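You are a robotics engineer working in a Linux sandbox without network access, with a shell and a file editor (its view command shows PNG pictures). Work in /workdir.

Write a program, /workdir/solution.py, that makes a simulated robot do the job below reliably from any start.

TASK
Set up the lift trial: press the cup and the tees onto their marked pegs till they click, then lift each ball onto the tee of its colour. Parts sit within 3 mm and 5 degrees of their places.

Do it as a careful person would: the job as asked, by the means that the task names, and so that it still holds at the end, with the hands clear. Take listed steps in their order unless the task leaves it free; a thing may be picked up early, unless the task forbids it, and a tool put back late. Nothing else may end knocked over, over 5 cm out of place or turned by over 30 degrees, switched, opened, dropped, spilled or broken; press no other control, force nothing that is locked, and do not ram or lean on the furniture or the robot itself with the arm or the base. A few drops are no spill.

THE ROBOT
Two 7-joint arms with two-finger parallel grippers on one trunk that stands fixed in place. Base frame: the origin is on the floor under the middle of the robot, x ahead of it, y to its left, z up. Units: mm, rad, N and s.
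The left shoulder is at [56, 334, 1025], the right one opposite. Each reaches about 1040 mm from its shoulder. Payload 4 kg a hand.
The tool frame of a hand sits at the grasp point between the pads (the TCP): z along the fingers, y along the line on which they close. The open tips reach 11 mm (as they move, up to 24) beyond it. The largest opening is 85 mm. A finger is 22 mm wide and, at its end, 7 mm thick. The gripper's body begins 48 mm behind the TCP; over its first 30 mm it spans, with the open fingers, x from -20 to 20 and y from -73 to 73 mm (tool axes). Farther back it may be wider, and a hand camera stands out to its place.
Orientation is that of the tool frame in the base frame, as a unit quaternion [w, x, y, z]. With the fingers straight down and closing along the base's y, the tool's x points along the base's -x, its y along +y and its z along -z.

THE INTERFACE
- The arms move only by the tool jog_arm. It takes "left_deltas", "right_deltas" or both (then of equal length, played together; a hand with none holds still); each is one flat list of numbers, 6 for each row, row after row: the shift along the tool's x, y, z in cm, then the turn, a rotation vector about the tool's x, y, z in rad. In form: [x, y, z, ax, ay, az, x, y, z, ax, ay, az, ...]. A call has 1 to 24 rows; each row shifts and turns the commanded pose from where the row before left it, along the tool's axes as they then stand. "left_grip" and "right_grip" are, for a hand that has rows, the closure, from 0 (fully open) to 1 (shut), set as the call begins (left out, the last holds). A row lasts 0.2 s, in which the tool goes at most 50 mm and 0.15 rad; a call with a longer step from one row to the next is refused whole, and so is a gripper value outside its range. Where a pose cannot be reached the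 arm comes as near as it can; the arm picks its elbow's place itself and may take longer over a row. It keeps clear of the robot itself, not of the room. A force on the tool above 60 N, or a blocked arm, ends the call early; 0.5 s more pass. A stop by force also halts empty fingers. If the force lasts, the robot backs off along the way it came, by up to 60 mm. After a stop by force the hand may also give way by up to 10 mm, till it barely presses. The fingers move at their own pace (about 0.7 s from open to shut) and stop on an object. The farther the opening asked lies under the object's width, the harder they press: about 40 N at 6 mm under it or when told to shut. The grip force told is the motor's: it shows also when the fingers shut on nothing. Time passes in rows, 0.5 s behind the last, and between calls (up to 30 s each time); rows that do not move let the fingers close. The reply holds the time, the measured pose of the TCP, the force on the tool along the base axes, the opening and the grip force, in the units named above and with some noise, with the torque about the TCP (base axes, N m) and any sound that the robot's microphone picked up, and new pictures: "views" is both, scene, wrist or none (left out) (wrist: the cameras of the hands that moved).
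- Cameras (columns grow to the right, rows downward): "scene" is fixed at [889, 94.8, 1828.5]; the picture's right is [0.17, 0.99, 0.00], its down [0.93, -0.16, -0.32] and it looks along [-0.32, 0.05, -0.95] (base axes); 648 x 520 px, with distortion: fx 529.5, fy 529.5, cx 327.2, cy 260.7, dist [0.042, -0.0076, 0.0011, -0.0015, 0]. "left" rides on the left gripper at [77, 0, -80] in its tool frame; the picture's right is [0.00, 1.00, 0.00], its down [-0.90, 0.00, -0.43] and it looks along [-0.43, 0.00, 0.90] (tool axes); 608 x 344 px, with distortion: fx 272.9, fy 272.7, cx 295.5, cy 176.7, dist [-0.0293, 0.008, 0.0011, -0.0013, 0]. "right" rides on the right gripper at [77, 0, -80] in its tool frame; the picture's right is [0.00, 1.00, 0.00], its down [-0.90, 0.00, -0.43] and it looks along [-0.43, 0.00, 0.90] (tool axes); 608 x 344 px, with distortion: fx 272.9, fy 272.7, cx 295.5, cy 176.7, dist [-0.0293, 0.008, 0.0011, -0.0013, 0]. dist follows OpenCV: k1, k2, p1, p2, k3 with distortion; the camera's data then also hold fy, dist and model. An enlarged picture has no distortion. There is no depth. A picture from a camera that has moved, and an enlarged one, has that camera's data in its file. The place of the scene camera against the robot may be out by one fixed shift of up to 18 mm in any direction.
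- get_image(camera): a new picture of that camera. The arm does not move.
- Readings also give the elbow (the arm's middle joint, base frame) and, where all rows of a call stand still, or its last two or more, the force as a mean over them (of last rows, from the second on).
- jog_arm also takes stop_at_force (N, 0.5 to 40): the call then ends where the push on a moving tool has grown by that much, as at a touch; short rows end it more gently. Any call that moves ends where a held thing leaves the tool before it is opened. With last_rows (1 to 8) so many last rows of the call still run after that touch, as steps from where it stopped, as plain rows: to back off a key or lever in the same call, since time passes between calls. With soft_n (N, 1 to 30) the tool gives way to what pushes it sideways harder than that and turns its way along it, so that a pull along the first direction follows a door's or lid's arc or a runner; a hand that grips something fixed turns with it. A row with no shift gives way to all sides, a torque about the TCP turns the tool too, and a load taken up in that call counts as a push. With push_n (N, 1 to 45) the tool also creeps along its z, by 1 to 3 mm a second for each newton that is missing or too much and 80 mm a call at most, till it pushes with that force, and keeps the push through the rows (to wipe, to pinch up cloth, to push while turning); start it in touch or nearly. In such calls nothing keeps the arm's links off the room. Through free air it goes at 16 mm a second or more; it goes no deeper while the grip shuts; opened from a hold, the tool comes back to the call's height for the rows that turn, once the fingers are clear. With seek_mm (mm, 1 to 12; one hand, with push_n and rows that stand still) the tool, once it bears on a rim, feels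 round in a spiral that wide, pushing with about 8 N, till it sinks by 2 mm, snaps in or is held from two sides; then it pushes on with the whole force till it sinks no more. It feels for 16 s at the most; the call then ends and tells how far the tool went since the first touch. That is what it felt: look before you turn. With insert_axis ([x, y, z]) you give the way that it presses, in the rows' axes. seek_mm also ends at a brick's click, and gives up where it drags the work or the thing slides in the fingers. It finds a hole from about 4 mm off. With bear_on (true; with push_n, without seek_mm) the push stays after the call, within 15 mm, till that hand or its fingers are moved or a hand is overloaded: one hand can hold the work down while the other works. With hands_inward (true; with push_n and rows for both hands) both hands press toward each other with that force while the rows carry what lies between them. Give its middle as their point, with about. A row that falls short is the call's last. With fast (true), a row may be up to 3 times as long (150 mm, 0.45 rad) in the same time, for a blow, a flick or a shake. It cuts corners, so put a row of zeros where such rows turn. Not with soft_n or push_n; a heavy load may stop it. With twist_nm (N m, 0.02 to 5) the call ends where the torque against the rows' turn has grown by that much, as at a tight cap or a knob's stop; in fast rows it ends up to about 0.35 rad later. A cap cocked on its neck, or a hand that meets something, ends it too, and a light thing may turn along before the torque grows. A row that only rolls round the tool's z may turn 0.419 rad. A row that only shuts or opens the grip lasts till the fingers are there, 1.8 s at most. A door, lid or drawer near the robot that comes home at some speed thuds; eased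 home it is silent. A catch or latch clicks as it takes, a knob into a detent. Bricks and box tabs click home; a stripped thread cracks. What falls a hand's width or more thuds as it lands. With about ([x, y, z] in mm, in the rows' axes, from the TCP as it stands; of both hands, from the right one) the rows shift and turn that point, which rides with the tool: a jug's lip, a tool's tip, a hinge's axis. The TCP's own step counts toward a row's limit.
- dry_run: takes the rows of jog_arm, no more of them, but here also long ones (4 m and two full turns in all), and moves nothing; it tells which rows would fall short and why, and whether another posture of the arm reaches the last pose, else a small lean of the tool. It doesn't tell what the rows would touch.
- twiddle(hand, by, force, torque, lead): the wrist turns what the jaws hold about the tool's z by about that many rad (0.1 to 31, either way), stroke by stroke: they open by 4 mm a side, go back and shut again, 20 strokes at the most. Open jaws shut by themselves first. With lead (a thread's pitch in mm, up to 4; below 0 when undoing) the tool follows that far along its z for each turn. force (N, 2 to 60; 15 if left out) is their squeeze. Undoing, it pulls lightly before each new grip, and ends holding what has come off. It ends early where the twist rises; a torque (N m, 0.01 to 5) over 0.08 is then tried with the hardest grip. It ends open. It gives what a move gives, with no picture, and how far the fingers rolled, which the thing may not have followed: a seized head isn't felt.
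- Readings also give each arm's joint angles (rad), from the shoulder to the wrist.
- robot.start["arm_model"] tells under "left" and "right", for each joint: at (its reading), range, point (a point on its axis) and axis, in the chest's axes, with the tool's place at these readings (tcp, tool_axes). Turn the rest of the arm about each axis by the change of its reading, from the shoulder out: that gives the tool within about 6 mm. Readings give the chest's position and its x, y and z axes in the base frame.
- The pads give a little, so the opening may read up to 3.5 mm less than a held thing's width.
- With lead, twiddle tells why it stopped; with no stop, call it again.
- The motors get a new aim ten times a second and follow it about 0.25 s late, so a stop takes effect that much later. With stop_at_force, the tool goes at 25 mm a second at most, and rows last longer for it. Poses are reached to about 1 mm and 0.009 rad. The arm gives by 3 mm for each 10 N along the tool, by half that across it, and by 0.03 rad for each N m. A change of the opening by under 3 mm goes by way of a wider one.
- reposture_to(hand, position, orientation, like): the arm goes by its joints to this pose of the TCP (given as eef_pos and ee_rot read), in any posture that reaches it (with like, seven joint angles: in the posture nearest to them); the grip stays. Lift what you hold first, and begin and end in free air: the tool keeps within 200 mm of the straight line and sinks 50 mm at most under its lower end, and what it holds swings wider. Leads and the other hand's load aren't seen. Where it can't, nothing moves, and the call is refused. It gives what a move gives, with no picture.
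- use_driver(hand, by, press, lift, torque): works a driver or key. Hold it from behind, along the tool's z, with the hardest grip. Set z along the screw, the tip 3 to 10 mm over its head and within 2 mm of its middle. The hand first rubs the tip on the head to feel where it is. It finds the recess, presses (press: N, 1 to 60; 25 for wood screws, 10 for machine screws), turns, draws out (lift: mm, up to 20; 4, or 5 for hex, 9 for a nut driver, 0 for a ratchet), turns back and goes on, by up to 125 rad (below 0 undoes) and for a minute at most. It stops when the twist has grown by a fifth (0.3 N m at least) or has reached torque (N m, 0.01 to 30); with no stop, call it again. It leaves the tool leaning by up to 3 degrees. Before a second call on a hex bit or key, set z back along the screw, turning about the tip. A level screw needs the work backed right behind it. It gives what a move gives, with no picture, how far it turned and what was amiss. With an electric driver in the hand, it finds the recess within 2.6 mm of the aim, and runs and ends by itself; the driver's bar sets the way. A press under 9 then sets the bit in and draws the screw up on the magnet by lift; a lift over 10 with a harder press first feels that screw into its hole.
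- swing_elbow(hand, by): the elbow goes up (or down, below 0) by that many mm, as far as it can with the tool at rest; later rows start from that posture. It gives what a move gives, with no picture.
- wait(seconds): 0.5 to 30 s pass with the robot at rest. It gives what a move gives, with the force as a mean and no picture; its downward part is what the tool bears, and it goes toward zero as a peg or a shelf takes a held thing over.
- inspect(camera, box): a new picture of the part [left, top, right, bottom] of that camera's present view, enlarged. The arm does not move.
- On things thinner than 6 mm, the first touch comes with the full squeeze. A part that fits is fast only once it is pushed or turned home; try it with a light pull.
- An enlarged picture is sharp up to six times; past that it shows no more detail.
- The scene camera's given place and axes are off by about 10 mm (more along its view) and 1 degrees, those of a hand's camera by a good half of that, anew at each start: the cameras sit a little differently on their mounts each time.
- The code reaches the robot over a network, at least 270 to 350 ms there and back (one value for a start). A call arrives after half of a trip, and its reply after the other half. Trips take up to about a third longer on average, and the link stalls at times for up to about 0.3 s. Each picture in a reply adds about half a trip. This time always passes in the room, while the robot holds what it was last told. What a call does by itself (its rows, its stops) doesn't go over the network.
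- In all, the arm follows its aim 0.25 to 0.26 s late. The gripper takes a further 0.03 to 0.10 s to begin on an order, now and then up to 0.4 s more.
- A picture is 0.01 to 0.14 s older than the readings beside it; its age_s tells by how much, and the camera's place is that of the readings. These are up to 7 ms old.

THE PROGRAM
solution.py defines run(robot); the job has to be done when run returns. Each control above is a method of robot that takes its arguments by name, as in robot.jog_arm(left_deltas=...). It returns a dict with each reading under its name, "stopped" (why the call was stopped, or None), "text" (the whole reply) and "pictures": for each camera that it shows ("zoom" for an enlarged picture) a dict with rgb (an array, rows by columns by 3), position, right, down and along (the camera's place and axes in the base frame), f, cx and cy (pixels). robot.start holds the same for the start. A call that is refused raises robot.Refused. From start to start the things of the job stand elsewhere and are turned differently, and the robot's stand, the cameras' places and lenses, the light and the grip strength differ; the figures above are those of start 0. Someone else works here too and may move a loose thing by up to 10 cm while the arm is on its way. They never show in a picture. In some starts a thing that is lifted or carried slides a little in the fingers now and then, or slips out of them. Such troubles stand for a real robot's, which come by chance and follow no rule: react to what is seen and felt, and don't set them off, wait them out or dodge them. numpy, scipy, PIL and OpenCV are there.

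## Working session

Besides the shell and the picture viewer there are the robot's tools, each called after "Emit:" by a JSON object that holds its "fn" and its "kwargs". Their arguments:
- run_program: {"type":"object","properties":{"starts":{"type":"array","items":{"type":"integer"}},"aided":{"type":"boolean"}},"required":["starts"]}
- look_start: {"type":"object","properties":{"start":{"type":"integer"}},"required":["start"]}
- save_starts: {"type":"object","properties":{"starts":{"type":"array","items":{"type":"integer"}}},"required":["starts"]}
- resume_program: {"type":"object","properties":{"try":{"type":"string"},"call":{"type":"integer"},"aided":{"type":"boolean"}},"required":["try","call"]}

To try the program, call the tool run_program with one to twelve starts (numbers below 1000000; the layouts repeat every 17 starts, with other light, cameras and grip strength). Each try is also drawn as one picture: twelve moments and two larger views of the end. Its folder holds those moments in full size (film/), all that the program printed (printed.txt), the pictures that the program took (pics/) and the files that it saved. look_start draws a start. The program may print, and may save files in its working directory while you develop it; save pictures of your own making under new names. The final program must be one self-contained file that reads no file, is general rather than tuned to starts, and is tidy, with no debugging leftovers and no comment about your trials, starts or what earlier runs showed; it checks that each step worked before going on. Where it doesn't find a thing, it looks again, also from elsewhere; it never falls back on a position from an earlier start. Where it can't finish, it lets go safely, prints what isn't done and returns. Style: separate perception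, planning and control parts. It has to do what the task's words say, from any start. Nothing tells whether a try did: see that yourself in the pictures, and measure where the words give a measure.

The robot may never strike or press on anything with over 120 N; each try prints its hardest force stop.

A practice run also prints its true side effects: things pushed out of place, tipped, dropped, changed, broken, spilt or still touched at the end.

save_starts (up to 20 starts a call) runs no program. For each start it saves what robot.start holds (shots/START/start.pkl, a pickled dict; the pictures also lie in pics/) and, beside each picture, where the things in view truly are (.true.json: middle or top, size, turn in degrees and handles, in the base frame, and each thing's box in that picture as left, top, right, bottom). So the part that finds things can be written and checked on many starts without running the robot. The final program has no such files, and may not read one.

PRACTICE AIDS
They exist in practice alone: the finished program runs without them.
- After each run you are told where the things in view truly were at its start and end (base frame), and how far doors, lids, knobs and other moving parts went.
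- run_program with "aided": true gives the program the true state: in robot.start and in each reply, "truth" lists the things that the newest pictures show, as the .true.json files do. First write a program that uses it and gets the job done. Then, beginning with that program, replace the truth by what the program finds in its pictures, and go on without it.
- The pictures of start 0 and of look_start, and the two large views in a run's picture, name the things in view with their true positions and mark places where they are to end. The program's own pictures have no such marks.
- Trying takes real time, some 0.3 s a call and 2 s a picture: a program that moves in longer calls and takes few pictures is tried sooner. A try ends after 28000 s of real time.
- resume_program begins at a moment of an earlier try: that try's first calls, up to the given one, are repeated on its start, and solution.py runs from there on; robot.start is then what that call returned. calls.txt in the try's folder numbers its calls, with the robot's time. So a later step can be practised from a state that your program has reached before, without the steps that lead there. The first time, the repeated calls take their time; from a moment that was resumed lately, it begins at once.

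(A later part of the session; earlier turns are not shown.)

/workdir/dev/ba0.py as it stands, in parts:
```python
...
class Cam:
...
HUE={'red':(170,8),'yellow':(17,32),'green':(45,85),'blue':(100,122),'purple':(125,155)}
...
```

Emit:
{"fn": "run_program", "kwargs": {"starts": [1,2,3,4,5,6,7,8], "aided": true}}

```text
start 1: the program ran to its end; ended at 328 s after 194 calls; force stops 0; side effects: none; picture: runs/007_start1/film.png
truly, at the start (base frame, mm): trial board middle [737.0, -14.0, 741.0], turned -92.0 degrees; practice ball middle [682.0, 303.0, 764.0], turned -168.0 degrees; practice ball middle [632.0, 261.0, 764.0], turned -168.0 degrees; practice ball middle [670.0, 362.0, 764.0], turned -168.0 degrees; practice ball middle [619.0, 320.0, 764.0], turned -168.0 degrees; practice ball middle [695.0, 244.0, 764.0], turned -168.0 degrees; red tee middle [652.0, -38.0, 748.0], turned -96.0 degrees; yellow tee middle [641.0, 99.0, 760.0], turned -77.0 degrees; green tee middle [645.0, -141.0, 773.0], turned -88.0 degrees; blue tee middle [757.0, -262.0, 785.0], turned -87.0 degrees; purple tee middle [695.0, -254.0, 798.0], turned -93.0 degrees; catch cup middle [598.0, -216.0, 763.0], turned -100.0 degrees; ball rest middle [654.0, 297.0, 738.0], turned -78.0 degrees
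truly, at the end (base frame, mm): trial board middle [737.0, -14.0, 741.0], turned -92.0 degrees; practice ball middle [745.0, 136.0, 793.0], turned 179.0 degrees; practice ball middle [743.0, 78.0, 818.0], turned -171.0 degrees; practice ball middle [742.0, 20.0, 843.0], turned 115.0 degrees; practice ball middle [740.0, -38.0, 868.0], turned 135.0 degrees; practice ball middle [738.0, -96.0, 893.0], turned 158.0 degrees; red tee middle [745.0, 136.0, 759.0], turned -68.0 degrees; yellow tee middle [743.0, 78.0, 771.0], turned -90.0 degrees; green tee middle [742.0, 20.0, 784.0], turned -79.0 degrees; blue tee middle [740.0, -38.0, 796.0], turned -59.0 degrees; purple tee middle [738.0, -96.0, 809.0], turned -81.0 degrees; catch cup middle [736.0, -164.0, 774.0], turned -155.0 degrees; ball rest middle [654.0, 298.0, 738.0], turned -78.0 degrees
truly, parts that move: space bar slides from 0 (shut) to 1 (open) mm: -0 at the start, -0 to -0 on the way, -0 at the end
9.8 t 256.0
  psi 18.138821194465002 -40
  lift1 green ball rel [ 0.5  0.  -6. ] tilt 2 yaw -168.0 at [671.0, 363.0, 790.0] gap 39.8 t 257.2
  lift2 green ball rel [ 1.2  0.4 -6.1] tilt 1 yaw -168.0 at [671.0, 363.0, 889.0] gap 39.8 t 259.0
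  carry green ball rel [ 0.5 -0.3 -6.3] tilt 1 yaw 115.0 at [743.0, 19.0, 891.0] gap 39.8 t 262.2
  lower green ball rel [ 0.4 -0.5 -6.7] tilt 1 yaw 115.0 at [742.0, 19.0, 868.0] gap 39.8 t 263.4
  !! 267.9 None stopped in row 5 (left hand): the force on the tool changed by as much as was asked; the commanded pose now lies on the row's line, as far along as the tool got
  placed green ball rel [ 0.8 -0.3 -6.4] tilt 1 yaw 115.0 at [742.0, 20.0, 843.0] gap 39.8 t 267.9
  end [742.0, 20.0, 843.0] 2
===== blue ball 0
  psi 49.1689912787431 0
  grip  blue ball rel [ 1.   0.  -7.6] tilt 1 yaw -168.0 at [620.0, 321.0, 764.0] gap 39.8 t 280.7
  psi 14.838931309766128 -30
  lift1 blue ball rel [ 0.5  0.3 -7.8] tilt 2 yaw -168.0 at [620.0, 321.0, 788.0] gap 39.8 t 281.8
  lift2 blue ball rel [ 1.5 -0.4 -8.2] tilt 1 yaw -168.0 at [620.0, 321.0, 912.0] gap 39.8 t 283.9
  carry blue ball rel [ 0.4 -1.2 -8.1] tilt 2 yaw 135.0 at [739.0, -39.0, 911.0] gap 39.8 t 287.5
  lower blue ball rel [ 0.4 -0.4 -7.3] tilt 1 yaw 135.0 at [739.0, -39.0, 893.0] gap 39.8 t 288.7
  !! 294.2 None stopped in row 5 (left hand): the force on the tool changed by as much as was asked; the commanded pose now lies on the row's line, as far along as the tool got
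  placed blue ball rel [ 0.4 -0.3 -7.8] tilt 2 yaw 135.0 at [740.0, -38.0, 868.0] gap 39.8 t 294.2
  end [740.0, -38.0, 868.0] 2
===== purple ball 0
  psi 54.399691234326376 0
  grip  purple ball rel [ 1.   0.  -7.6] tilt 1 yaw -168.0 at [696.0, 245.0, 764.0] gap 39.8 t 306.5
  psi 17.543198463135976 -10
  lift1 purple ball rel [-0.7  0.1 -5.2] tilt 1 yaw -168.0 at [694.0, 245.0, 790.0] gap 39.8 t 307.7
  lift2 purple ball rel [-0.2  0.  -5.6] tilt 1 yaw -168.0 at [695.0, 245.0, 940.0] gap 39.8 t 309.7
  carry purple ball rel [ 0.   0.2 -5. ] tilt 1 yaw 158.0 at [738.0, -95.0, 938.0] gap 39.8 t 313.0
  lower purple ball rel [-0.6  0.5 -5.6] tilt 1 yaw 157.0 at [736.0, -97.0, 920.0] gap 39.8 t 314.2
  !! 321.3 None stopped in row 5 (left hand): the force on the tool changed by as much as was asked; the commanded pose now lies on the row's line, as far along as the tool got
  placed purple ball rel [-0.5 -0.2 -5.2] tilt 2 yaw 158.0 at [738.0, -97.0, 893.0] gap 39.8 t 321.3
  end [738.0, -96.0, 893.0] 1

start 2: the program ran to its end; ended at 289 s after 178 calls; force stops 0; side effects: none; picture: runs/007_start2/film.png
truly, at the start (base frame, mm): trial board middle [733.0, 8.0, 741.0], turned -91.0 degrees; practice ball middle [652.0, 317.0, 764.0], turned 179.0 degrees; practice ball middle [594.0, 289.0, 764.0], turned 179.0 degrees; practice ball middle [654.0, 377.0, 764.0], turned 179.0 degrees; practice ball middle [595.0, 349.0, 764.0], turned 179.0 degrees; practice ball middle [651.0, 257.0, 764.0], turned 179.0 degrees; red tee middle [637.0, -55.0, 748.0], turned -108.0 degrees; yellow tee middle [578.0, 65.0, 760.0], turned -73.0 degrees; green tee middle [570.0, -17.0, 773.0], turned -76.0 degrees; blue tee middle [758.0, -248.0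, 785.0], turned -122.0 degrees; purple tee middle [739.0, -355.0, 798.0], turned -106.0 degrees; catch cup middle [590.0, -206.0, 763.0], turned -72.0 degrees; ball rest middle [623.0, 318.0, 738.0], turned -91.0 degrees
truly, at the end (base frame, mm): trial board middle [733.0, 8.0, 741.0], turned -91.0 degrees; practice ball middle [740.0, 158.0, 793.0], turned 55.0 degrees; practice ball middle [739.0, 100.0, 818.0], turned -174.0 degrees; practice ball middle [738.0, 42.0, 843.0], turned 111.0 degrees; practice ball middle [737.0, -16.0, 868.0], turned 121.0 degrees; practice ball middle [736.0, -74.0, 893.0], turned 147.0 degrees; red tee middle [740.0, 158.0, 759.0], turned -158.0 degrees; green tee middle [738.0, 42.0, 784.0], turned -79.0 degrees; blue tee middle [737.0, -16.0, 796.0], turned -104.0 degrees; purple tee middle [736.0, -74.0, 809.0], turned -83.0 degrees; catch cup middle [734.0, -142.0, 774.0], turned -70.0 degrees; ball rest middle [623.0, 319.0, 738.0], turned -91.0 degrees
truly, parts that move: space bar slides from 0 (shut) to 1 (open) mm: -0 at the start, -0 to -0 on the way, -0 at the end
p 39.5 t 224.2
  psi 18.236366675271263 -40
  lift1 green ball rel [-0.1  0.1 -6.9] tilt 1 yaw 179.0 at [655.0, 378.0, 788.0] gap 39.5 t 225.2
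  lift2 green ball rel [-0.3  0.1 -7.5] tilt 1 yaw 179.0 at [652.0, 378.0, 888.0] gap 39.5 t 226.8
  carry green ball rel [-0.5  2.  -4. ] tilt 2 yaw 112.0 at [737.0, 43.0, 891.0] gap 39.5 t 230.2
  lower green ball rel [-0.5  1.7 -3.7] tilt 1 yaw 112.0 at [736.0, 44.0, 872.0] gap 39.5 t 231.2
  SLID
  !! 234.4 None stopped in row 4 (left hand): the force on the tool changed by as much as was asked; the commanded pose now lies on the row's line, as far along as the tool got
  placed green ball rel [-1.1  2.3 -4.2] tilt 1 yaw 111.0 at [737.0, 42.0, 843.0] gap 39.5 t 234.4
  end [738.0, 42.0, 843.0] 1
===== blue ball 0
  psi 42.74484815856105 0
  grip  blue ball rel [-0.4  0.2 -6.7] tilt 1 yaw 179.0 at [595.0, 349.0, 764.0] gap 39.5 t 246.6
  psi 15.00128592986167 -30
  lift1 blue ball rel [-0.2 -0.3 -7. ] tilt 1 yaw 179.0 at [595.0, 349.0, 790.0] gap 39.5 t 247.7
  lift2 blue ball rel [-0.3  0.2 -6.7] tilt 1 yaw 179.0 at [594.0, 349.0, 913.0] gap 39.5 t 249.5
  carry blue ball rel [ 0.  -0.5 -6.5] tilt 1 yaw 120.0 at [735.0, -18.0, 911.0] gap 39.5 t 253.2
  lower blue ball rel [ 0.3 -0.3 -7.2] tilt 1 yaw 120.0 at [736.0, -16.0, 894.0] gap 39.5 t 254.3
  !! 257.1 None stopped in row 5 (left hand): the force on the tool changed by as much as was asked; the commanded pose now lies on the row's line, as far along as the tool got
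  placed blue ball rel [ 0.1 -0.2 -6.8] tilt 1 yaw 120.0 at [736.0, -16.0, 868.0] gap 39.5 t 257.1
  end [737.0, -16.0, 868.0] 3
===== purple ball 0
  psi 76.47618381417436 0
  grip  purple ball rel [ 1.5  0.3 -6.1] tilt 1 yaw 179.0 at [652.0, 259.0, 765.0] gap 39.6 t 272.5
  psi 17.02928525723545 -10
  lift1 purple ball rel [ 1.2 -0.3 -6.6] tilt 2 yaw 178.0 at [652.0, 258.0, 789.0] gap 39.6 t 273.6
  lift2 purple ball rel [ 1.3 -0.2 -5.6] tilt 2 yaw 178.0 at [652.0, 257.0, 940.0] gap 39.6 t 275.4
  carry purple ball rel [ 0.6 -0.9 -6.5] tilt 2 yaw 145.0 at [736.0, -74.0, 939.0] gap 39.6 t 278.8
  lower purple ball rel [ 1.  -0.5 -6. ] tilt 2 yaw 145.0 at [736.0, -74.0, 919.0] gap 39.6 t 279.9
  !! 282.6 None stopped in row 4 (left hand): the force on the tool changed by as much as was asked; the commanded pose now lies on the row's line, as far along as the tool got
  placed purple ball rel [ 0.5 -0.2 -5.9] tilt 1 yaw 145.0 at [734.0, -74.0, 894.0] gap 39.6 t 282.6
  end [736.0, -74.0, 893.0] 7

start 3: the program ran to its end; ended at 310 s after 191 calls; force stops 0; side effects: none; picture: runs/007_start3/film.png
truly, at the start (base frame, mm): trial board middle [747.0, 4.0, 741.0], turned -89.0 degrees; practice ball middle [679.0, 347.0, 764.0], turned -156.0 degrees; practice ball middle [638.0, 296.0, 764.0], turned -156.0 degrees; practice ball middle [654.0, 402.0, 764.0], turned -156.0 degrees; practice ball middle [613.0, 351.0, 764.0], turned -156.0 degrees; practice ball middle [703.0, 293.0, 764.0], turned -156.0 degrees; red tee middle [651.0, 23.0, 748.0], turned -70.0 degrees; yellow tee middle [593.0, 58.0, 760.0], turned -109.0 degrees; green tee middle [662.0, -56.0, 773.0], turned -105.0 degrees; blue tee middle [659.0, -142.0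, 785.0], turned -84.0 degrees; purple tee middle [703.0, -292.0, 798.0], turned -107.0 degrees; catch cup middle [622.0, -266.0, 763.0], turned -69.0 degrees; ball rest middle [652.0, 335.0, 738.0], turned -66.0 degrees
truly, at the end (base frame, mm): trial board middle [747.0, 4.0, 741.0], turned -89.0 degrees; practice ball middle [748.0, 154.0, 793.0], turned -173.0 degrees; practice ball middle [749.0, 96.0, 818.0], turned -172.0 degrees; practice ball middle [750.0, 38.0, 843.0], turned 124.0 degrees; practice ball middle [751.0, -20.0, 868.0], turned 145.0 degrees; practice ball middle [752.0, -78.0, 893.0], turned 164.0 degrees; red tee middle [748.0, 154.0, 759.0], turned -26.0 degrees; yellow tee middle [749.0, 96.0, 771.0], turned -113.0 degrees; green tee middle [750.0, 38.0, 784.0], turned -71.0 degrees; blue tee middle [751.0, -20.0, 796.0], turned -77.0 degrees; purple tee middle [752.0, -78.0, 809.0], turned -91.0 degrees; catch cup middle [753.0, -146.0, 774.0], turned -111.0 degrees; ball rest middle [652.0, 336.0, 738.0], turned -66.0 degrees
39.6 t 232.0
  psi 13.851279783063307 -30
  lift1 green ball rel [-0.2 -0.3 -7.2] tilt 1 yaw -156.0 at [653.0, 401.0, 789.0] gap 39.6 t 233.1
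  lift2 green ball rel [ 0.   0.6 -8. ] tilt 1 yaw -155.0 at [654.0, 403.0, 887.0] gap 39.6 t 234.7
  carry green ball rel [ 0.2  0.2 -7.7] tilt 1 yaw 124.0 at [750.0, 39.0, 886.0] gap 39.6 t 238.2
  lower green ball rel [ 0.3 -0.3 -7.7] tilt 1 yaw 125.0 at [750.0, 37.0, 868.0] gap 39.6 t 239.2
  !! 243.1 None stopped in row 4 (left hand): the force on the tool changed by as much as was asked; the commanded pose now lies on the row's line, as far along as the tool got
  placed green ball rel [ 0.2 -0.2 -7.7] tilt 1 yaw 124.0 at [750.0, 38.0, 843.0] gap 39.6 t 243.1
  end [750.0, 38.0, 843.0] 1
===== blue ball 0
  psi 53.58593077971677 0
  grip  blue ball rel [ 0.3 -0.2 -7.7] tilt 1 yaw -156.0 at [613.0, 351.0, 764.0] gap 39.5 t 259.6
  psi 15.597867227060132 -30
  lift1 blue ball rel [ 0.5 -0.1 -7.5] tilt 1 yaw -155.0 at [613.0, 351.0, 788.0] gap 39.5 t 260.7
  lift2 blue ball rel [ 0.3 -0.3 -8.5] tilt 1 yaw -156.0 at [614.0, 351.0, 911.0] gap 39.5 t 263.3
  carry blue ball rel [ 0.5  0.  -8.1] tilt 1 yaw 145.0 at [751.0, -20.0, 912.0] gap 39.5 t 267.7
  lower blue ball rel [ 0.6 -1.  -7.9] tilt 1 yaw 145.0 at [751.0, -21.0, 892.0] gap 39.5 t 268.8
  !! 275.6 None stopped in row 5 (left hand): the force on the tool changed by as much as was asked; the commanded pose now lies on the row's line, as far along as the tool got
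  placed blue ball rel [ 0.2 -0.3 -8. ] tilt 1 yaw 145.0 at [751.0, -20.0, 868.0] gap 39.5 t 275.6
  end [751.0, -20.0, 868.0] 2
===== purple ball 0
  psi 70.27517270694977 0
  grip  purple ball rel [ 0.9  0.2 -7.5] tilt 2 yaw -156.0 at [703.0, 293.0, 764.0] gap 39.6 t 292.9
  psi 18.33873075834868 -10
  lift1 purple ball rel [ 1.4  0.1 -7.7] tilt 1 yaw -156.0 at [703.0, 293.0, 788.0] gap 39.6 t 293.9
  lift2 purple ball rel [ 1.   0.2 -7.1] tilt 2 yaw -156.0 at [704.0, 293.0, 939.0] gap 39.6 t 295.8
  carry purple ball rel [ 0.8 -0.6 -7.6] tilt 2 yaw 167.0 at [753.0, -79.0, 935.0] gap 39.6 t 299.1
  lower purple ball rel [ 0.6 -1.3 -7.5] tilt 2 yaw 167.0 at [753.0, -79.0, 920.0] gap 39.6 t 300.3
  !! 303.1 None stopped in row 5 (left hand): the force on the tool changed by as much as was asked; the commanded pose now lies on the row's line, as far along as the tool got
  placed purple ball rel [ 0.6 -0.3 -7.8] tilt 2 yaw 167.0 at [752.0, -77.0, 893.0] gap 39.6 t 303.1
  end [752.0, -78.0, 893.0] 2

start 4: the program ran to its end; ended at 295 s after 177 calls; force stops 0; side effects: none; picture: runs/007_start4/film.png
truly, at the start (base frame, mm): trial board middle [728.0, 1.0, 741.0], turned -91.0 degrees; practice ball middle [751.0, 363.0, 764.0], turned -162.0 degrees; practice ball middle [706.0, 316.0, 764.0], turned -162.0 degrees; practice ball middle [733.0, 420.0, 764.0], turned -162.0 degrees; practice ball middle [687.0, 373.0, 764.0], turned -162.0 degrees; practice ball middle [770.0, 306.0, 764.0], turned -162.0 degrees; red tee middle [645.0, -19.0, 748.0], turned -87.0 degrees; yellow tee middle [636.0, 70.0, 760.0], turned -90.0 degrees; green tee middle [581.0, 1.0, 773.0], turned -114.0 degrees; blue tee middle [626.0, -136.0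, 785.0], turned -78.0 degrees; purple tee middle [691.0, -309.0, 798.0], turned -78.0 degrees; catch cup middle [601.0, -210.0, 763.0], turned -78.0 degrees; ball rest middle [724.0, 354.0, 738.0], turned -72.0 degrees; usb stick middle [886.0, 275.0, 734.0], turned -110.0 degrees; table tennis ball middle [885.0, 420.0, 754.0], turned 179.0 degrees; table tennis ball middle [870.0, 485.0, 754.0], turned -15.0 degrees
truly, at the end (base frame, mm): trial board middle [728.0, 1.0, 741.0], turned -91.0 degrees; practice ball middle [735.0, 151.0, 793.0], turned -165.0 degrees; practice ball middle [734.0, 93.0, 818.0], turned -170.0 degrees; practice ball middle [732.0, 35.0, 843.0], turned 117.0 degrees; practice ball middle [731.0, -23.0, 868.0], turned 136.0 degrees; practice ball middle [730.0, -81.0, 893.0], turned 158.0 degrees; red tee middle [735.0, 151.0, 759.0], turned -170.0 degrees; yellow tee middle [734.0, 93.0, 771.0], turned -92.0 degrees; green tee middle [732.0, 35.0, 784.0], turned -118.0 degrees; blue tee middle [731.0, -23.0, 796.0], turned -73.0 degrees; purple tee middle [730.0, -81.0, 809.0], turned -59.0 degrees; catch cup middle [728.0, -149.0, 774.0], turned -66.0 degrees; ball rest middle [723.0, 354.0, 738.0], turned -72.0 degrees
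39.7 t 225.4
  psi 18.100178948783547 -40
  lift1 green ball rel [ 0.4  0.4 -7.4] tilt 1 yaw -162.0 at [732.0, 420.0, 789.0] gap 39.7 t 226.5
  lift2 green ball rel [ 0.5  0.2 -7.3] tilt 1 yaw -162.0 at [733.0, 420.0, 889.0] gap 39.7 t 228.3
  carry green ball rel [-0.3  0.2 -6.8] tilt 0 yaw 117.0 at [733.0, 36.0, 888.0] gap 39.7 t 232.0
  lower green ball rel [-0.3  0.4 -7. ] tilt 1 yaw 116.0 at [732.0, 35.0, 868.0] gap 39.7 t 233.1
  !! 235.6 None stopped in row 3 (left hand): the force on the tool changed by as much as was asked; the commanded pose now lies on the row's line, as far along as the tool got
  placed green ball rel [ 0.4 -0.2 -7.3] tilt 1 yaw 117.0 at [732.0, 34.0, 843.0] gap 39.7 t 235.6
  end [732.0, 35.0, 843.0] 3
===== blue ball 0
  psi 50.18284271279378 0
  grip  blue ball rel [-0.1  0.2 -7.3] tilt 2 yaw -162.0 at [686.0, 373.0, 764.0] gap 39.6 t 250.1
  psi 14.80918348433237 -30
  lift1 blue ball rel [ 0.2  0.  -7.6] tilt 1 yaw -162.0 at [685.0, 373.0, 788.0] gap 39.6 t 251.1
  lift2 blue ball rel [-0.7  0.1 -7.5] tilt 1 yaw -162.0 at [687.0, 374.0, 911.0] gap 39.6 t 253.8
  carry blue ball rel [ 0.3 -0.3 -7.6] tilt 2 yaw 136.0 at [730.0, -24.0, 914.0] gap 39.6 t 257.4
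  lower blue ball rel [ 0.5  0.5 -7. ] tilt 2 yaw 136.0 at [730.0, -22.0, 893.0] gap 39.6 t 259.2
  !! 262.1 None stopped in row 4 (left hand): the force on the tool changed by as much as was asked; the commanded pose now lies on the row's line, as far along as the tool got
  placed blue ball rel [ 0.3  0.3 -7.8] tilt 2 yaw 136.0 at [731.0, -24.0, 868.0] gap 39.6 t 262.1
  end [731.0, -23.0, 868.0] 4
===== purple ball 0
  psi 67.28487339366197 0
  grip  purple ball rel [-0.7 -0.1 -7.9] tilt 2 yaw -162.0 at [770.0, 306.0, 764.0] gap 39.7 t 275.9
  psi 17.925663836867038 -10
  lift1 purple ball rel [-0.5  0.1 -7.9] tilt 1 yaw -162.0 at [769.0, 307.0, 787.0] gap 39.7 t 277.0
  lift2 purple ball rel [-0.9 -0.1 -7.8] tilt 1 yaw -162.0 at [770.0, 306.0, 938.0] gap 39.7 t 279.2
  carry purple ball rel [-0.9  0.8 -7.7] tilt 1 yaw 159.0 at [730.0, -80.0, 936.0] gap 39.7 t 282.7
  lower purple ball rel [-0.6  0.9 -7.5] tilt 2 yaw 159.0 at [728.0, -81.0, 919.0] gap 39.7 t 283.9
  !! 287.9 None stopped in row 5 (left hand): the force on the tool changed by as much as was asked; the commanded pose now lies on the row's line, as far along as the tool got
  placed purple ball rel [ 0.1  0.2 -8.2] tilt 2 yaw 158.0 at [730.0, -82.0, 893.0] gap 39.7 t 287.9
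  end [730.0, -81.0, 893.0] 0

start 5: the program ran to its end; ended at 307 s after 181 calls; force stops 0; side effects: none; picture: runs/007_start5/film.png
truly, at the start (base frame, mm): trial board middle [740.0, 15.0, 741.0], turned -91.0 degrees; practice ball middle [754.0, 363.0, 764.0], turned -155.0 degrees; practice ball middle [714.0, 311.0, 764.0], turned -155.0 degrees; practice ball middle [729.0, 417.0, 764.0], turned -155.0 degrees; practice ball middle [689.0, 366.0, 764.0], turned -155.0 degrees; practice ball middle [779.0, 308.0, 764.0], turned -155.0 degrees; red tee middle [616.0, -13.0, 748.0], turned -82.0 degrees; yellow tee middle [660.0, 62.0, 760.0], turned -73.0 degrees; green tee middle [653.0, -145.0, 773.0], turned -115.0 degrees; blue tee middle [713.0, -266.0, 785.0], turned -106.0 degrees; purple tee middle [705.0, -342.0, 798.0], turned -104.0 degrees; catch cup middle [644.0, -244.0, 763.0], turned -104.0 degrees; ball rest middle [728.0, 350.0, 738.0], turned -65.0 degrees
truly, at the end (base frame, mm): trial board middle [740.0, 15.0, 741.0], turned -91.0 degrees; practice ball middle [747.0, 165.0, 793.0], turned 178.0 degrees; practice ball middle [746.0, 107.0, 818.0], turned -171.0 degrees; practice ball middle [745.0, 49.0, 843.0], turned 116.0 degrees; practice ball middle [744.0, -9.0, 868.0], turned 145.0 degrees; practice ball middle [742.0, -67.0, 893.0], turned 166.0 degrees; red tee middle [747.0, 165.0, 759.0], turned -76.0 degrees; yellow tee middle [746.0, 107.0, 771.0], turned -73.0 degrees; green tee middle [745.0, 49.0, 784.0], turned -103.0 degrees; blue tee middle [744.0, -9.0, 796.0], turned -46.0 degrees; purple tee middle [742.0, -67.0, 809.0], turned -82.0 degrees; catch cup middle [741.0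, -135.0, 774.0], turned -96.0 degrees; ball rest middle [728.0, 350.0, 738.0], turned -66.0 degrees
ap 39.6 t 241.8
  psi 17.906451807096552 -40
  lift1 green ball rel [ 0.   0.7 -8. ] tilt 0 yaw -155.0 at [729.0, 417.0, 788.0] gap 39.6 t 242.9
  lift2 green ball rel [-0.1 -0.2 -7.4] tilt 0 yaw -155.0 at [729.0, 417.0, 888.0] gap 39.6 t 244.8
  carry green ball rel [-0.1  0.4 -7.3] tilt 0 yaw 115.0 at [745.0, 50.0, 885.0] gap 39.6 t 248.3
  lower green ball rel [ 0.5  0.2 -7.3] tilt 0 yaw 115.0 at [744.0, 49.0, 870.0] gap 39.6 t 249.4
  !! 253.5 None stopped in row 4 (left hand): the force on the tool changed by as much as was asked; the commanded pose now lies on the row's line, as far along as the tool got
  placed green ball rel [ 0.2  0.2 -7.2] tilt 1 yaw 115.0 at [743.0, 49.0, 844.0] gap 39.6 t 253.5
  end [745.0, 49.0, 843.0] 6
===== blue ball 0
  psi 53.11981386384933 0
  grip  blue ball rel [-0.4  0.3 -7.1] tilt 1 yaw -155.0 at [689.0, 366.0, 764.0] gap 39.6 t 266.3
  psi 14.070321211359493 -30
  lift1 blue ball rel [-1.  -0.4 -7.6] tilt 1 yaw -155.0 at [688.0, 365.0, 788.0] gap 39.6 t 267.4
  lift2 blue ball rel [-0.5 -0.4 -7.3] tilt 1 yaw -156.0 at [689.0, 366.0, 913.0] gap 39.6 t 269.3
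  carry blue ball rel [-0.4  0.6 -7.4] tilt 1 yaw 145.0 at [743.0, -9.0, 912.0] gap 39.6 t 272.8
  lower blue ball rel [-0.7  1.  -7.6] tilt 1 yaw 145.0 at [742.0, -9.0, 893.0] gap 39.6 t 274.1
  !! 277.2 None stopped in row 5 (left hand): the force on the tool changed by as much as was asked; the commanded pose now lies on the row's line, as far along as the tool got
  placed blue ball rel [ 0.   0.5 -7.1] tilt 1 yaw 145.0 at [744.0, -9.0, 868.0] gap 39.6 t 277.2
  end [744.0, -9.0, 868.0] 1
===== purple ball 0
  psi 55.09815786110371 0
  grip  purple ball rel [-0.4  0.2 -7.4] tilt 1 yaw -156.0 at [779.0, 308.0, 764.0] gap 39.9 t 290.0
  psi 16.631082176496434 -10
  lift1 purple ball rel [-0.7 -0.4 -7.3] tilt 1 yaw -156.0 at [778.0, 308.0, 788.0] gap 39.9 t 291.3
  lift2 purple ball rel [-0.5  0.3 -7.9] tilt 1 yaw -156.0 at [778.0, 309.0, 938.0] gap 39.9 t 293.1
  carry purple ball rel [-0.4  0.8 -6.9] tilt 1 yaw 166.0 at [742.0, -67.0, 936.0] gap 39.9 t 296.6
  lower purple ball rel [-0.5  0.8 -7.8] tilt 1 yaw 166.0 at [741.0, -66.0, 918.0] gap 39.9 t 297.7
  !! 300.7 None stopped in row 4 (left hand): the force on the tool changed by as much as was asked; the commanded pose now lies on the row's line, as far along as the tool got
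  placed purple ball rel [-0.5  0.  -7.8] tilt 1 yaw 166.0 at [742.0, -68.0, 893.0] gap 39.9 t 300.7
  end [742.0, -67.0, 893.0] 4

start 6: the program ran to its end; ended at 303 s after 187 calls; force stops 0; side effects: none; picture: runs/007_start6/film.png
truly, at the start (base frame, mm): trial board middle [745.0, 0.0, 741.0], turned -90.0 degrees; practice ball middle [744.0, 318.0, 764.0], turned -158.0 degrees; practice ball middle [701.0, 269.0, 764.0], turned -158.0 degrees; practice ball middle [721.0, 374.0, 764.0], turned -158.0 degrees; practice ball middle [679.0, 325.0, 764.0], turned -158.0 degrees; practice ball middle [766.0, 263.0, 764.0], turned -158.0 degrees; red tee middle [624.0, 65.0, 748.0], turned -125.0 degrees; yellow tee middle [661.0, 135.0, 760.0], turned -56.0 degrees; green tee middle [642.0, -129.0, 773.0], turned -86.0 degrees; blue tee middle [732.0, -230.0, 785.0], turned -88.0 degrees; purple tee middle [712.0, -314.0, 798.0], turned -83.0 degrees; catch cup middle [635.0, -217.0, 763.0], turned -95.0 degrees; ball rest middle [717.0, 308.0, 738.0], turned -68.0 degrees
truly, at the end (base frame, mm): trial board middle [745.0, 0.0, 741.0], turned -90.0 degrees; practice ball middle [749.0, 150.0, 793.0], turned -168.0 degrees; practice ball middle [749.0, 92.0, 818.0], turned -172.0 degrees; practice ball middle [749.0, 34.0, 843.0], turned 115.0 degrees; practice ball middle [749.0, -24.0, 868.0], turned 146.0 degrees; practice ball middle [749.0, -82.0, 893.0], turned 167.0 degrees; red tee middle [749.0, 150.0, 759.0], turned -126.0 degrees; yellow tee middle [749.0, 92.0, 771.0], turned -68.0 degrees; green tee middle [749.0, 34.0, 784.0], turned -77.0 degrees; blue tee middle [749.0, -24.0, 796.0], turned -43.0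 degrees; purple tee middle [749.0, -82.0, 809.0], turned -65.0 degrees; catch cup middle [749.0, -150.0, 774.0], turned -141.0 degrees; ball rest middle [717.0, 308.0, 738.0], turned -68.0 degrees
truly, parts that move: space bar slides from 0 (shut) to 1 (open) mm: -0 at the start, -0 to -0 on the way, -0 at the end
39.6 t 230.9
  psi 18.65168224079381 -40
  lift1 green ball rel [ 0.7 -0.2 -6.6] tilt 1 yaw -158.0 at [721.0, 374.0, 790.0] gap 39.6 t 231.9
  lift2 green ball rel [ 0.8  0.2 -7. ] tilt 1 yaw -158.0 at [723.0, 375.0, 888.0] gap 39.6 t 233.7
  carry green ball rel [ 0.2 -0.6 -7.1] tilt 1 yaw 115.0 at [748.0, 34.0, 888.0] gap 39.6 t 237.0
  lower green ball rel [ 0.7 -1.4 -7.4] tilt 1 yaw 115.0 at [749.0, 32.0, 868.0] gap 39.6 t 238.0
  !! 240.7 None stopped in row 4 (left hand): the force on the tool changed by as much as was asked; the commanded pose now lies on the row's line, as far along as the tool got
  placed green ball rel [ 0.8 -0.8 -7. ] tilt 1 yaw 115.0 at [749.0, 34.0, 843.0] gap 39.6 t 240.7
  end [749.0, 34.0, 843.0] 2
===== blue ball 0
  psi 54.42132265487821 0
  grip  blue ball rel [ 1.1 -0.2 -6.3] tilt 1 yaw -158.0 at [679.0, 325.0, 764.0] gap 39.7 t 258.5
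  psi 15.414232812725368 -30
  lift1 blue ball rel [ 0.3 -0.3 -6.7] tilt 1 yaw -158.0 at [678.0, 324.0, 790.0] gap 39.7 t 259.6
  lift2 blue ball rel [ 0.5  0.2 -7. ] tilt 1 yaw -158.0 at [679.0, 326.0, 913.0] gap 39.7 t 261.4
  carry blue ball rel [ 0.  -0.9 -6.6] tilt 1 yaw 144.0 at [747.0, -26.0, 913.0] gap 39.7 t 264.7
  lower blue ball rel [ 0.4 -0.8 -6.7] tilt 1 yaw 145.0 at [748.0, -24.0, 893.0] gap 39.7 t 265.9
  !! 269.8 None stopped in row 5 (left hand): the force on the tool changed by as much as was asked; the commanded pose now lies on the row's line, as far along as the tool got
  placed blue ball rel [ 0.1 -0.7 -6.9] tilt 1 yaw 145.0 at [748.0, -24.0, 868.0] gap 39.7 t 269.8
  end [749.0, -24.0, 868.0] 3
===== purple ball 0
  psi 27.084023731689747 0
  grip  purple ball rel [-0.1 -0.1 -7. ] tilt 1 yaw -158.0 at [766.0, 263.0, 764.0] gap 39.5 t 286.4
  psi 17.76894233559225 -10
  lift1 purple ball rel [-0.5 -0.1 -6.8] tilt 1 yaw -158.0 at [765.0, 263.0, 789.0] gap 39.5 t 287.4
  lift2 purple ball rel [ 0.  -0.3 -6.9] tilt 1 yaw -158.0 at [766.0, 263.0, 939.0] gap 39.5 t 289.2
  carry purple ball rel [-0.6 -0.3 -7. ] tilt 1 yaw 166.0 at [748.0, -81.0, 938.0] gap 39.5 t 292.5
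  lower purple ball rel [ 0.3  0.9 -7.1] tilt 1 yaw 166.0 at [747.0, -82.0, 918.0] gap 39.5 t 293.6
  !! 296.6 None stopped in row 5 (left hand): the force on the tool changed by as much as was asked; the commanded pose now lies on the row's line, as far along as the tool got
  placed purple ball rel [-0.7  0.6 -7.1] tilt 1 yaw 166.0 at [748.0, -82.0, 893.0] gap 39.5 t 296.6
  end [749.0, -82.0, 893.0] 2

start 7: the program ran to its end; ended at 319 s after 182 calls; force stops 0; side effects: none; picture: runs/007_start7/film.png
truly, at the start (base frame, mm): trial board middle [736.0, -13.0, 741.0], turned -94.0 degrees; practice ball middle [689.0, 309.0, 764.0], turned -176.0 degrees; practice ball middle [633.0, 274.0, 764.0], turned -176.0 degrees; practice ball middle [684.0, 368.0, 764.0], turned -176.0 degrees; practice ball middle [629.0, 334.0, 764.0], turned -176.0 degrees; practice ball middle [694.0, 249.0, 764.0], turned -176.0 degrees; red tee middle [645.0, -46.0, 748.0], turned -89.0 degrees; yellow tee middle [594.0, 25.0, 760.0], turned -96.0 degrees; green tee middle [627.0, -97.0, 773.0], turned -89.0 degrees; blue tee middle [672.0, -235.0, 785.0], turned -82.0 degrees; purple tee middle [659.0, -322.0, 798.0], turned -84.0 degrees; catch cup middle [598.0, -188.0, 763.0], turned -118.0 degrees; ball rest middle [660.0, 306.0, 738.0], turned -86.0 degrees
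truly, at the end (base frame, mm): trial board middle [736.0, -13.0, 741.0], turned -94.0 degrees; practice ball middle [750.0, 137.0, 793.0], turned 171.0 degrees; practice ball middle [746.0, 79.0, 818.0], turned -171.0 degrees; practice ball middle [742.0, 21.0, 843.0], turned 116.0 degrees; practice ball middle [738.0, -37.0, 868.0], turned 116.0 degrees; practice ball middle [734.0, -95.0, 893.0], turned 150.0 degrees; red tee middle [750.0, 137.0, 759.0], turned 10.0 degrees; yellow tee middle [746.0, 79.0, 771.0], turned -99.0 degrees; green tee middle [742.0, 21.0, 784.0], turned -83.0 degrees; blue tee middle [738.0, -37.0, 796.0], turned -47.0 degrees; purple tee middle [734.0, -95.0, 809.0], turned -66.0 degrees; catch cup middle [730.0, -162.0, 774.0], turned 171.0 degrees; ball rest middle [660.0, 307.0, 738.0], turned -86.0 degrees
truly, parts that move: space bar slides from 0 (shut) to 1 (open) mm: -0 at the start, -0 to -0 on the way, -0 at the end
.7 t 243.0
  psi 17.031586587895553 -40
  lift1 green ball rel [-0.1  0.  -6.6] tilt 1 yaw -176.0 at [684.0, 367.0, 788.0] gap 39.7 t 244.1
  lift2 green ball rel [-0.2  0.3 -6.7] tilt 0 yaw -176.0 at [684.0, 369.0, 890.0] gap 39.7 t 245.8
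  carry green ball rel [-0.3  0.3 -6.7] tilt 1 yaw 116.0 at [741.0, 20.0, 889.0] gap 39.7 t 249.1
  lower green ball rel [ 0.   0.9 -6.9] tilt 1 yaw 116.0 at [742.0, 21.0, 870.0] gap 39.7 t 250.2
  !! 257.0 None stopped in row 5 (left hand): the force on the tool changed by as much as was asked; the commanded pose now lies on the row's line, as far along as the tool got
  placed green ball rel [-0.2  0.1 -7.3] tilt 1 yaw 116.0 at [742.0, 20.0, 843.0] gap 39.7 t 257.0
  end [742.0, 21.0, 843.0] 4
===== blue ball 0
  psi 44.81212554140491 0
  grip  blue ball rel [-0.2 -0.4 -7.2] tilt 1 yaw -176.0 at [629.0, 335.0, 765.0] gap 39.6 t 271.3
  psi 18.844747659443662 -40
  lift1 blue ball rel [ 0.4 -0.5 -7.5] tilt 1 yaw -175.0 at [630.0, 332.0, 788.0] gap 39.6 t 272.5
  lift2 blue ball rel [-0.6  0.6 -7.3] tilt 1 yaw -176.0 at [628.0, 334.0, 915.0] gap 39.6 t 274.5
  carry blue ball rel [-0.4 -0.2 -6.9] tilt 1 yaw 116.0 at [737.0, -34.0, 911.0] gap 39.6 t 278.7
  lower blue ball rel [ 0.  -0.2 -7.5] tilt 1 yaw 116.0 at [737.0, -37.0, 893.0] gap 39.6 t 280.0
  !! 282.9 None stopped in row 4 (left hand): the force on the tool changed by as much as was asked; the commanded pose now lies on the row's line, as far along as the tool got
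  placed blue ball rel [ 0.   0.2 -7.1] tilt 1 yaw 116.0 at [737.0, -38.0, 869.0] gap 39.6 t 282.9
  end [738.0, -37.0, 868.0] 7
===== purple ball 0
  psi 61.376995108019685 0
  grip  purple ball rel [ 0.1  0.4 -6.5] tilt 0 yaw -176.0 at [693.0, 250.0, 764.0] gap 39.9 t 298.0
  psi 16.671834344860407 -10
  lift1 purple ball rel [ 0.6 -0.6 -6.1] tilt 0 yaw -175.0 at [694.0, 249.0, 791.0] gap 39.9 t 299.9
  lift2 purple ball rel [ 0.4  0.1 -5.8] tilt 1 yaw -176.0 at [693.0, 250.0, 938.0] gap 39.9 t 302.0
  carry purple ball rel [ 0.2 -0.2 -6.4] tilt 0 yaw 150.0 at [734.0, -95.0, 940.0] gap 39.9 t 305.3
  lower purple ball rel [ 0.5  0.  -6.2] tilt 0 yaw 149.0 at [734.0, -96.0, 920.0] gap 39.9 t 306.5
  !! 312.2 None stopped in row 5 (left hand): the force on the tool changed by as much as was asked; the commanded pose now lies on the row's line, as far along as the tool got
  placed purple ball rel [-0.3  0.2 -7. ] tilt 1 yaw 150.0 at [733.0, -95.0, 893.0] gap 39.9 t 312.2
  end [734.0, -95.0, 893.0] 4

start 8: the program ran to its end; ended at 286 s after 170 calls; force stops 0; side effects: none; picture: runs/007_start8/film.png
truly, at the start (base frame, mm): trial board middle [735.0, 14.0, 741.0], turned -92.0 degrees; practice ball middle [683.0, 305.0, 764.0], turned 148.0 degrees; practice ball middle [618.0, 310.0, 764.0], turned 148.0 degrees; practice ball middle [715.0, 355.0, 764.0], turned 148.0 degrees; practice ball middle [650.0, 361.0, 764.0], turned 148.0 degrees; practice ball middle [651.0, 254.0, 764.0], turned 148.0 degrees; red tee middle [646.0, 35.0, 748.0], turned -77.0 degrees; yellow tee middle [607.0, 96.0, 760.0], turned -115.0 degrees; green tee middle [640.0, -108.0, 773.0], turned -105.0 degrees; blue tee middle [715.0, -224.0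, 785.0], turned -76.0 degrees; purple tee middle [741.0, -319.0, 798.0], turned -117.0 degrees; catch cup middle [613.0, -176.0, 763.0], turned -86.0 degrees; ball rest middle [659.0, 320.0, 738.0], turned -122.0 degrees
truly, at the end (base frame, mm): trial board middle [735.0, 14.0, 741.0], turned -92.0 degrees; practice ball middle [745.0, 164.0, 793.0], turned 58.0 degrees; practice ball middle [742.0, 106.0, 818.0], turned 5.0 degrees; practice ball middle [740.0, 48.0, 843.0], turned 84.0 degrees; practice ball middle [738.0, -10.0, 868.0], turned 74.0 degrees; practice ball middle [735.0, -68.0, 893.0], turned 114.0 degrees; red tee middle [745.0, 164.0, 759.0], turned -103.0 degrees; yellow tee middle [742.0, 106.0, 771.0], turned -120.0 degrees; green tee middle [740.0, 48.0, 784.0], turned -97.0 degrees; blue tee middle [738.0, -10.0, 796.0], turned -60.0 degrees; purple tee middle [735.0, -68.0, 809.0], turned -97.0 degrees; catch cup middle [733.0, -136.0, 774.0], turned -126.0 degrees; ball rest middle [659.0, 320.0, 738.0], turned -122.0 degrees
truly, parts that move: space bar slides from 0 (shut) to 1 (open) mm: -0 at the start, -0 to -0 on the way, -0 at the end
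356.0, 764.0] gap 39.5 t 222.5
  psi 17.22093917547479 -40
  lift1 green ball rel [-0.6  0.1 -7.2] tilt 1 yaw 148.0 at [714.0, 356.0, 788.0] gap 39.5 t 223.8
  lift2 green ball rel [-0.9 -0.3 -7.9] tilt 1 yaw 148.0 at [714.0, 355.0, 888.0] gap 39.5 t 225.3
  carry green ball rel [-0.5  0.2 -7.9] tilt 1 yaw 83.0 at [739.0, 49.0, 887.0] gap 39.5 t 228.3
  lower green ball rel [-0.5 -0.2 -7.6] tilt 1 yaw 84.0 at [739.0, 48.0, 867.0] gap 39.5 t 229.3
  !! 232.3 None stopped in row 5 (left hand): the force on the tool changed by as much as was asked; the commanded pose now lies on the row's line, as far along as the tool got
  placed green ball rel [ 0.   0.6 -7.5] tilt 1 yaw 83.0 at [740.0, 48.0, 843.0] gap 39.5 t 232.3
  end [740.0, 48.0, 843.0] 2
===== blue ball 0
  psi 32.20979196652593 0
  grip  blue ball rel [-0.5  0.2 -7.3] tilt 2 yaw 147.0 at [650.0, 361.0, 764.0] gap 39.6 t 244.9
  psi 18.515989188646945 -40
  lift1 blue ball rel [ 0.3 -0.1 -7. ] tilt 1 yaw 147.0 at [650.0, 361.0, 789.0] gap 39.6 t 245.9
  lift2 blue ball rel [ 0.3  0.1 -7.8] tilt 2 yaw 148.0 at [650.0, 361.0, 913.0] gap 39.6 t 247.8
  carry blue ball rel [-0.2  0.1 -7.3] tilt 1 yaw 77.0 at [736.0, -10.0, 912.0] gap 39.6 t 251.3
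  lower blue ball rel [ 0.2  0.3 -7.2] tilt 1 yaw 78.0 at [737.0, -9.0, 893.0] gap 39.6 t 252.4
  !! 255.3 None stopped in row 5 (left hand): the force on the tool changed by as much as was asked; the commanded pose now lies on the row's line, as far along as the tool got
  placed blue ball rel [ 0.2  0.4 -8. ] tilt 2 yaw 78.0 at [738.0, -11.0, 868.0] gap 39.6 t 255.3
  end [738.0, -10.0, 868.0] 6
===== purple ball 0
  psi 75.3458321087988 0
  grip  purple ball rel [-0.4  0.1 -6.9] tilt 1 yaw 148.0 at [651.0, 254.0, 764.0] gap 39.6 t 266.2
  psi 16.5981792069927 -10
  lift1 purple ball rel [ 0.2  0.3 -7.4] tilt 1 yaw 148.0 at [651.0, 254.0, 789.0] gap 39.6 t 267.2
  lift2 purple ball rel [-0.8  0.4 -6.9] tilt 1 yaw 148.0 at [650.0, 254.0, 939.0] gap 39.6 t 269.0
  carry purple ball rel [-0.3 -0.2 -6.7] tilt 0 yaw 115.0 at [736.0, -68.0, 937.0] gap 39.6 t 273.1
  lower purple ball rel [-0.1 -0.1 -7. ] tilt 1 yaw 114.0 at [735.0, -67.0, 918.0] gap 39.6 t 274.4
  !! 279.4 None stopped in row 4 (left hand): the force on the tool changed by as much as was asked; the commanded pose now lies on the row's line, as far along as the tool got
  placed purple ball rel [ 0.2 -0.1 -7.2] tilt 1 yaw 114.0 at [736.0, -68.0, 893.0] gap 39.6 t 279.4
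  end [735.0, -68.0, 893.0] 1
```

```bash
cd /workdir; for i in 1 2 3 4 5 6 7 8; do echo "## $i snaps: $(grep -c snap runs/007_start$i/printed.txt)"; grep -B5 -E "SLID|SLIPPED" runs/007_start$i/printed.txt | grep -v psi| cut -c1-140; grep -E "MOVED|LOST|unreach|thud" runs/007_start$i/printed.txt | cut -c1-200; grep -E ">>" runs/007_start$i/printed.txt | grep -v "force on the tool changed" | cut -c1-200; done; grep -h "psi" runs/007_start*/printed.txt | sort -k2 -n | head -5
```

```text
## 1 snaps: 6
  lift1 catch cup rel [ -0.6   0.2 -25.7] tilt 0 yaw -100.0 at [598.0, -216.0, 787.0] gap 56.0 t 21.4
  lift2 catch cup rel [  0.   -0.4 -25. ] tilt 0 yaw -100.0 at [597.0, -216.0, 918.0] gap 56.0 t 23.3
  !! 25.6 thud stopped in row 5 (right hand): the held thing left the tool; the commanded pose is now the measured one
   >> ['heard: thud', 'stopped in row 5 (right hand): the held thing left the tool; the commanded pose is now the measured one']
  carry catch cup rel [ -91.9  -22.4 -180.6] tilt 0 yaw -97.0 at [632.0, -189.0, 763.0] gap 0.0 t 25.6
  SLIPPED catch cup rel [ -91.9  -22.4 -180.6] tilt 0 yaw -97.0 at [632.0, -189.0, 763.0] gap 0.0 t 25.6
  !! 25.6 thud stopped in row 5 (right hand): the held thing left the tool; the commanded pose is now the measured one
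   >> ['heard: thud', 'stopped in row 5 (right hand): the held thing left the tool; the commanded pose is now the measured one']
  MOVED hover yellow tee [641.0, 99.0, 760.0] [579.0, 163.0, 760.0] 0 hands [640.5  99.  831.7] [ 500.3  449.8 1019.7] 87.8 9.8
   >> ['heard: thud', 'stopped in row 5 (right hand): the held thing left the tool; the commanded pose is now the measured one']
## 2 snaps: 6
  lift1 red tee rel [  0.1   0.2 -22.9] tilt 0 yaw -108.0 at [636.0, -55.0, 772.0] gap 27.2 t 46.9
  lift2 red tee rel [ -0.2   0.3 -23.2] tilt 0 yaw -108.0 at [638.0, -56.0, 902.0] gap 27.2 t 48.7
  carry red tee rel [ -0.5   0.1 -25.3] tilt 2 yaw -157.0 at [737.0, 159.0, 901.0] gap 27.2 t 51.5
  lower red tee rel [ -0.2   0.  -25.2] tilt 2 yaw -157.0 at [738.0, 158.0, 781.0] gap 27.2 t 53.3
  SLID
--
  lift1 green ball rel [-0.1  0.1 -6.9] tilt 1 yaw 179.0 at [655.0, 378.0, 788.0] gap 39.5 t 225.2
  lift2 green ball rel [-0.3  0.1 -7.5] tilt 1 yaw 179.0 at [652.0, 378.0, 888.0] gap 39.5 t 226.8
  carry green ball rel [-0.5  2.  -4. ] tilt 2 yaw 112.0 at [737.0, 43.0, 891.0] gap 39.5 t 230.2
  lower green ball rel [-0.5  1.7 -3.7] tilt 1 yaw 112.0 at [736.0, 44.0, 872.0] gap 39.5 t 231.2
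  SLID
## 3 snaps: 6
## 4 snaps: 6
## 5 snaps: 6
## 6 snaps: 6
  MOVED hover yellow tee [661.0, 135.0, 760.0] [579.0, 184.0, 760.0] 0 hands [660.6 135.  831.7] [ 499.8  448.8 1020.5] 75.0 8.5
## 7 snaps: 6
## 8 snaps: 6
  psi 3.0346633699711063 -50
  psi 3.198498268064064 -40
  psi 3.220588849198599 30
  psi 3.4790327399521743 -40
  psi 3.4872098921078845 60
```

Emit:
{"fn": "save_starts", "kwargs": {"starts": [100,101,102,103,104,105,106,107,108,109,110,111,112,113,114,115,116,117,118,119]}}

```text
shots/100: start.pkl, pics/000_scene.true.json, pics/000_right.true.json, pics/000_left.true.json
shots/101: start.pkl, pics/000_scene.true.json, pics/000_right.true.json, pics/000_left.true.json
shots/102: start.pkl, pics/000_scene.true.json, pics/000_right.true.json, pics/000_left.true.json
shots/103: start.pkl, pics/000_scene.true.json, pics/000_right.true.json, pics/000_left.true.json
shots/104: start.pkl, pics/000_scene.true.json, pics/000_right.true.json, pics/000_left.true.json
shots/105: start.pkl, pics/000_scene.true.json, pics/000_right.true.json, pics/000_left.true.json
shots/106: start.pkl, pics/000_scene.true.json, pics/000_right.true.json, pics/000_left.true.json
shots/107: start.pkl, pics/000_scene.true.json, pics/000_right.true.json, pics/000_left.true.json
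shots/108: start.pkl, pics/000_scene.true.json, pics/000_right.true.json, pics/000_left.true.json
shots/109: start.pkl, pics/000_scene.true.json, pics/000_right.true.json, pics/000_left.true.json
shots/110: start.pkl, pics/000_scene.true.json, pics/000_right.true.json, pics/000_left.true.json
shots/111: start.pkl, pics/000_scene.true.json, pics/000_right.true.json, pics/000_left.true.json
shots/112: start.pkl, pics/000_scene.true.json, pics/000_right.true.json, pics/000_left.true.json
shots/113: start.pkl, pics/000_scene.true.json, pics/000_right.true.json, pics/000_left.true.json
shots/114: start.pkl, pics/000_scene.true.json, pics/000_right.true.json, pics/000_left.true.json
shots/115: start.pkl, pics/000_scene.true.json, pics/000_right.true.json, pics/000_left.true.json
shots/116: start.pkl, pics/000_scene.true.json, pics/000_right.true.json, pics/000_left.true.json
shots/117: start.pkl, pics/000_scene.true.json, pics/000_right.true.json, pics/000_left.true.json
shots/118: start.pkl, pics/000_scene.true.json, pics/000_right.true.json, pics/000_left.true.json
shots/119: start.pkl, pics/000_scene.true.json, pics/000_right.true.json, pics/000_left.true.json
```

```bash
cd /workdir; cat > dev/colstat.py <<'E'
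import sys; sys.path.insert(0,'dev')
from ba0 import *
import json,glob
def white(rgb):
    p=rgb[::3,::3].reshape(-1,3).astype(float); v=p.max(1); s=1-p.min(1)/np.maximum(v,1)
    k=(s<0.36)&(v>0.7*np.percentile(v,97))
    return np.median(p[k],0)
S={}
for d in sorted(glob.glob('shots/*')):
    st=pickle.load(open(d+'/start.pkl','rb')); T=json.load(open(d+'/pics/000_scene.true.json'))['things']
    balls=[t for t in T if t['name']=='practice ball']
    for k,p in st['pictures'].items():
        cam=Cam(p); w=white(cam.rgb); im=cam.rgb/w; hsv=cv2.cvtColor(im.astype(np.float32),cv2.COLOR_RGB2HSV)
        S.setdefault('white',[]).append([w[0]/w[1],w[2]/w[1],w.max()])
        Tk=json.load(open(d+f'/pics/000_{k}.true.json'))['things']; bk=[t for t in Tk if t['name']=='practice ball']
        def samp(name,box,rad=2):
            u=int((box[0]+box[2])/2); v=int((box[1]+box[3])/2)
            if min(box)<=1 or box[2]>=im.shape[1]-2 or box[3]>=im.shape[0]-2 or (k!='scene' and v>225): return
            x=hsv[v-rad:v+rad+1,u-rad:u+rad+1].reshape(-1,3).copy(); x[:,0]=(x[:,0]+30)%360-30; S.setdefault(name,[]).append(np.median(x,0))
        for c,t in zip(HUE,bk):
            if 'box' in t: samp(c+' ball',t['box'])
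        for t in Tk:
            if t['name'].endswith(('tee','cup')) and 'box' in t: samp(t['name'],t['box'],1)
            if t['name']=='trial board' and k=='scene':
                b=t['box']; x=hsv[b[1]:b[3],b[0]:b[2]].reshape(-1,3); x=x[x[:,2]<0.55]; S.setdefault('board',[]).append(np.median(x,0))
            if t['name']=='ball rest' and k=='scene':
                b=t['box']; x=hsv[b[1]:b[3],b[0]:b[2]].reshape(-1,3); x=x[(x[:,0]>15)&(x[:,0]<50)&(x[:,1]>.25)]; S.setdefault('rest',[]).append(np.median(x,0))
np.set_printoptions(precision=2,suppress=True)
for n,l in S.items(): l=np.array(l); print(n,len(l),*[np.percentile(l[:,i],[0,5,50,95,100]) for i in range(3)])
E
python3 dev/colstat.py
```

```text
white 111 [0.77 1.01 1.07 1.12 1.15] [0.85 0.87 0.89 0.95 1.08] [149. 170. 200. 230. 255.]
red ball 42 [-0.18  0.71  1.36  2.83  4.43] [0.62 0.62 0.64 0.69 0.7 ] [0.7  0.71 0.82 0.88 0.99]
yellow ball 58 [45.23 45.81 48.38 51.03 60.  ] [0.58 0.62 0.65 0.7  0.71] [0.78 0.84 0.97 1.04 1.08]
green ball 42 [121.94 125.38 129.16 132.01 132.7 ] [0.48 0.49 0.52 0.53 0.54] [0.53 0.55 0.66 0.71 0.82]
blue ball 54 [222.63 223.72 224.51 225.4  226.04] [0.58 0.62 0.66 0.68 0.69] [0.58 0.65 0.8  0.89 0.92]
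purple ball 43 [263.96 265.35 267.5  273.58 275.96] [0.46 0.51 0.54 0.56 0.56] [0.51 0.58 0.74 0.8  0.85]
board 37 [ 45.44 209.66 218.14 229.79 233.62] [0.04 0.05 0.07 0.09 0.12] [0.29 0.29 0.32 0.35 0.45]
red tee 95 [-1.66  0.74  2.3   4.13 37.61] [0.15 0.52 0.65 0.71 0.73] [0.27 0.58 0.72 0.84 1.  ]
yellow tee 97 [40.93 42.24 44.06 48.09 60.  ] [0.54 0.61 0.68 0.73 0.75] [0.56 0.59 0.68 1.01 1.04]
green tee 88 [110.49 117.   122.92 127.81 129.36] [0.36 0.41 0.48 0.56 0.59] [0.32 0.36 0.47 0.65 0.78]
blue tee 42 [224.19 225.06 226.22 227.65 227.72] [0.49 0.5  0.57 0.69 0.73] [0.44 0.49 0.68 0.77 0.84]
purple tee 40 [266.66 268.85 271.31 275.47 278.22] [0.39 0.43 0.49 0.55 0.58] [0.39 0.45 0.56 0.63 0.66]
catch cup 71 [  7.15  20.72 117.93 259.01 308.7 ] [0.03 0.04 0.09 0.17 0.19] [0.04 0.05 0.08 0.15 0.25]
rest 33 [32.58 32.82 33.73 35.14 36.32] [0.3  0.3  0.33 0.38 0.4 ] [0.72 0.74 0.77 0.82 0.93]
```

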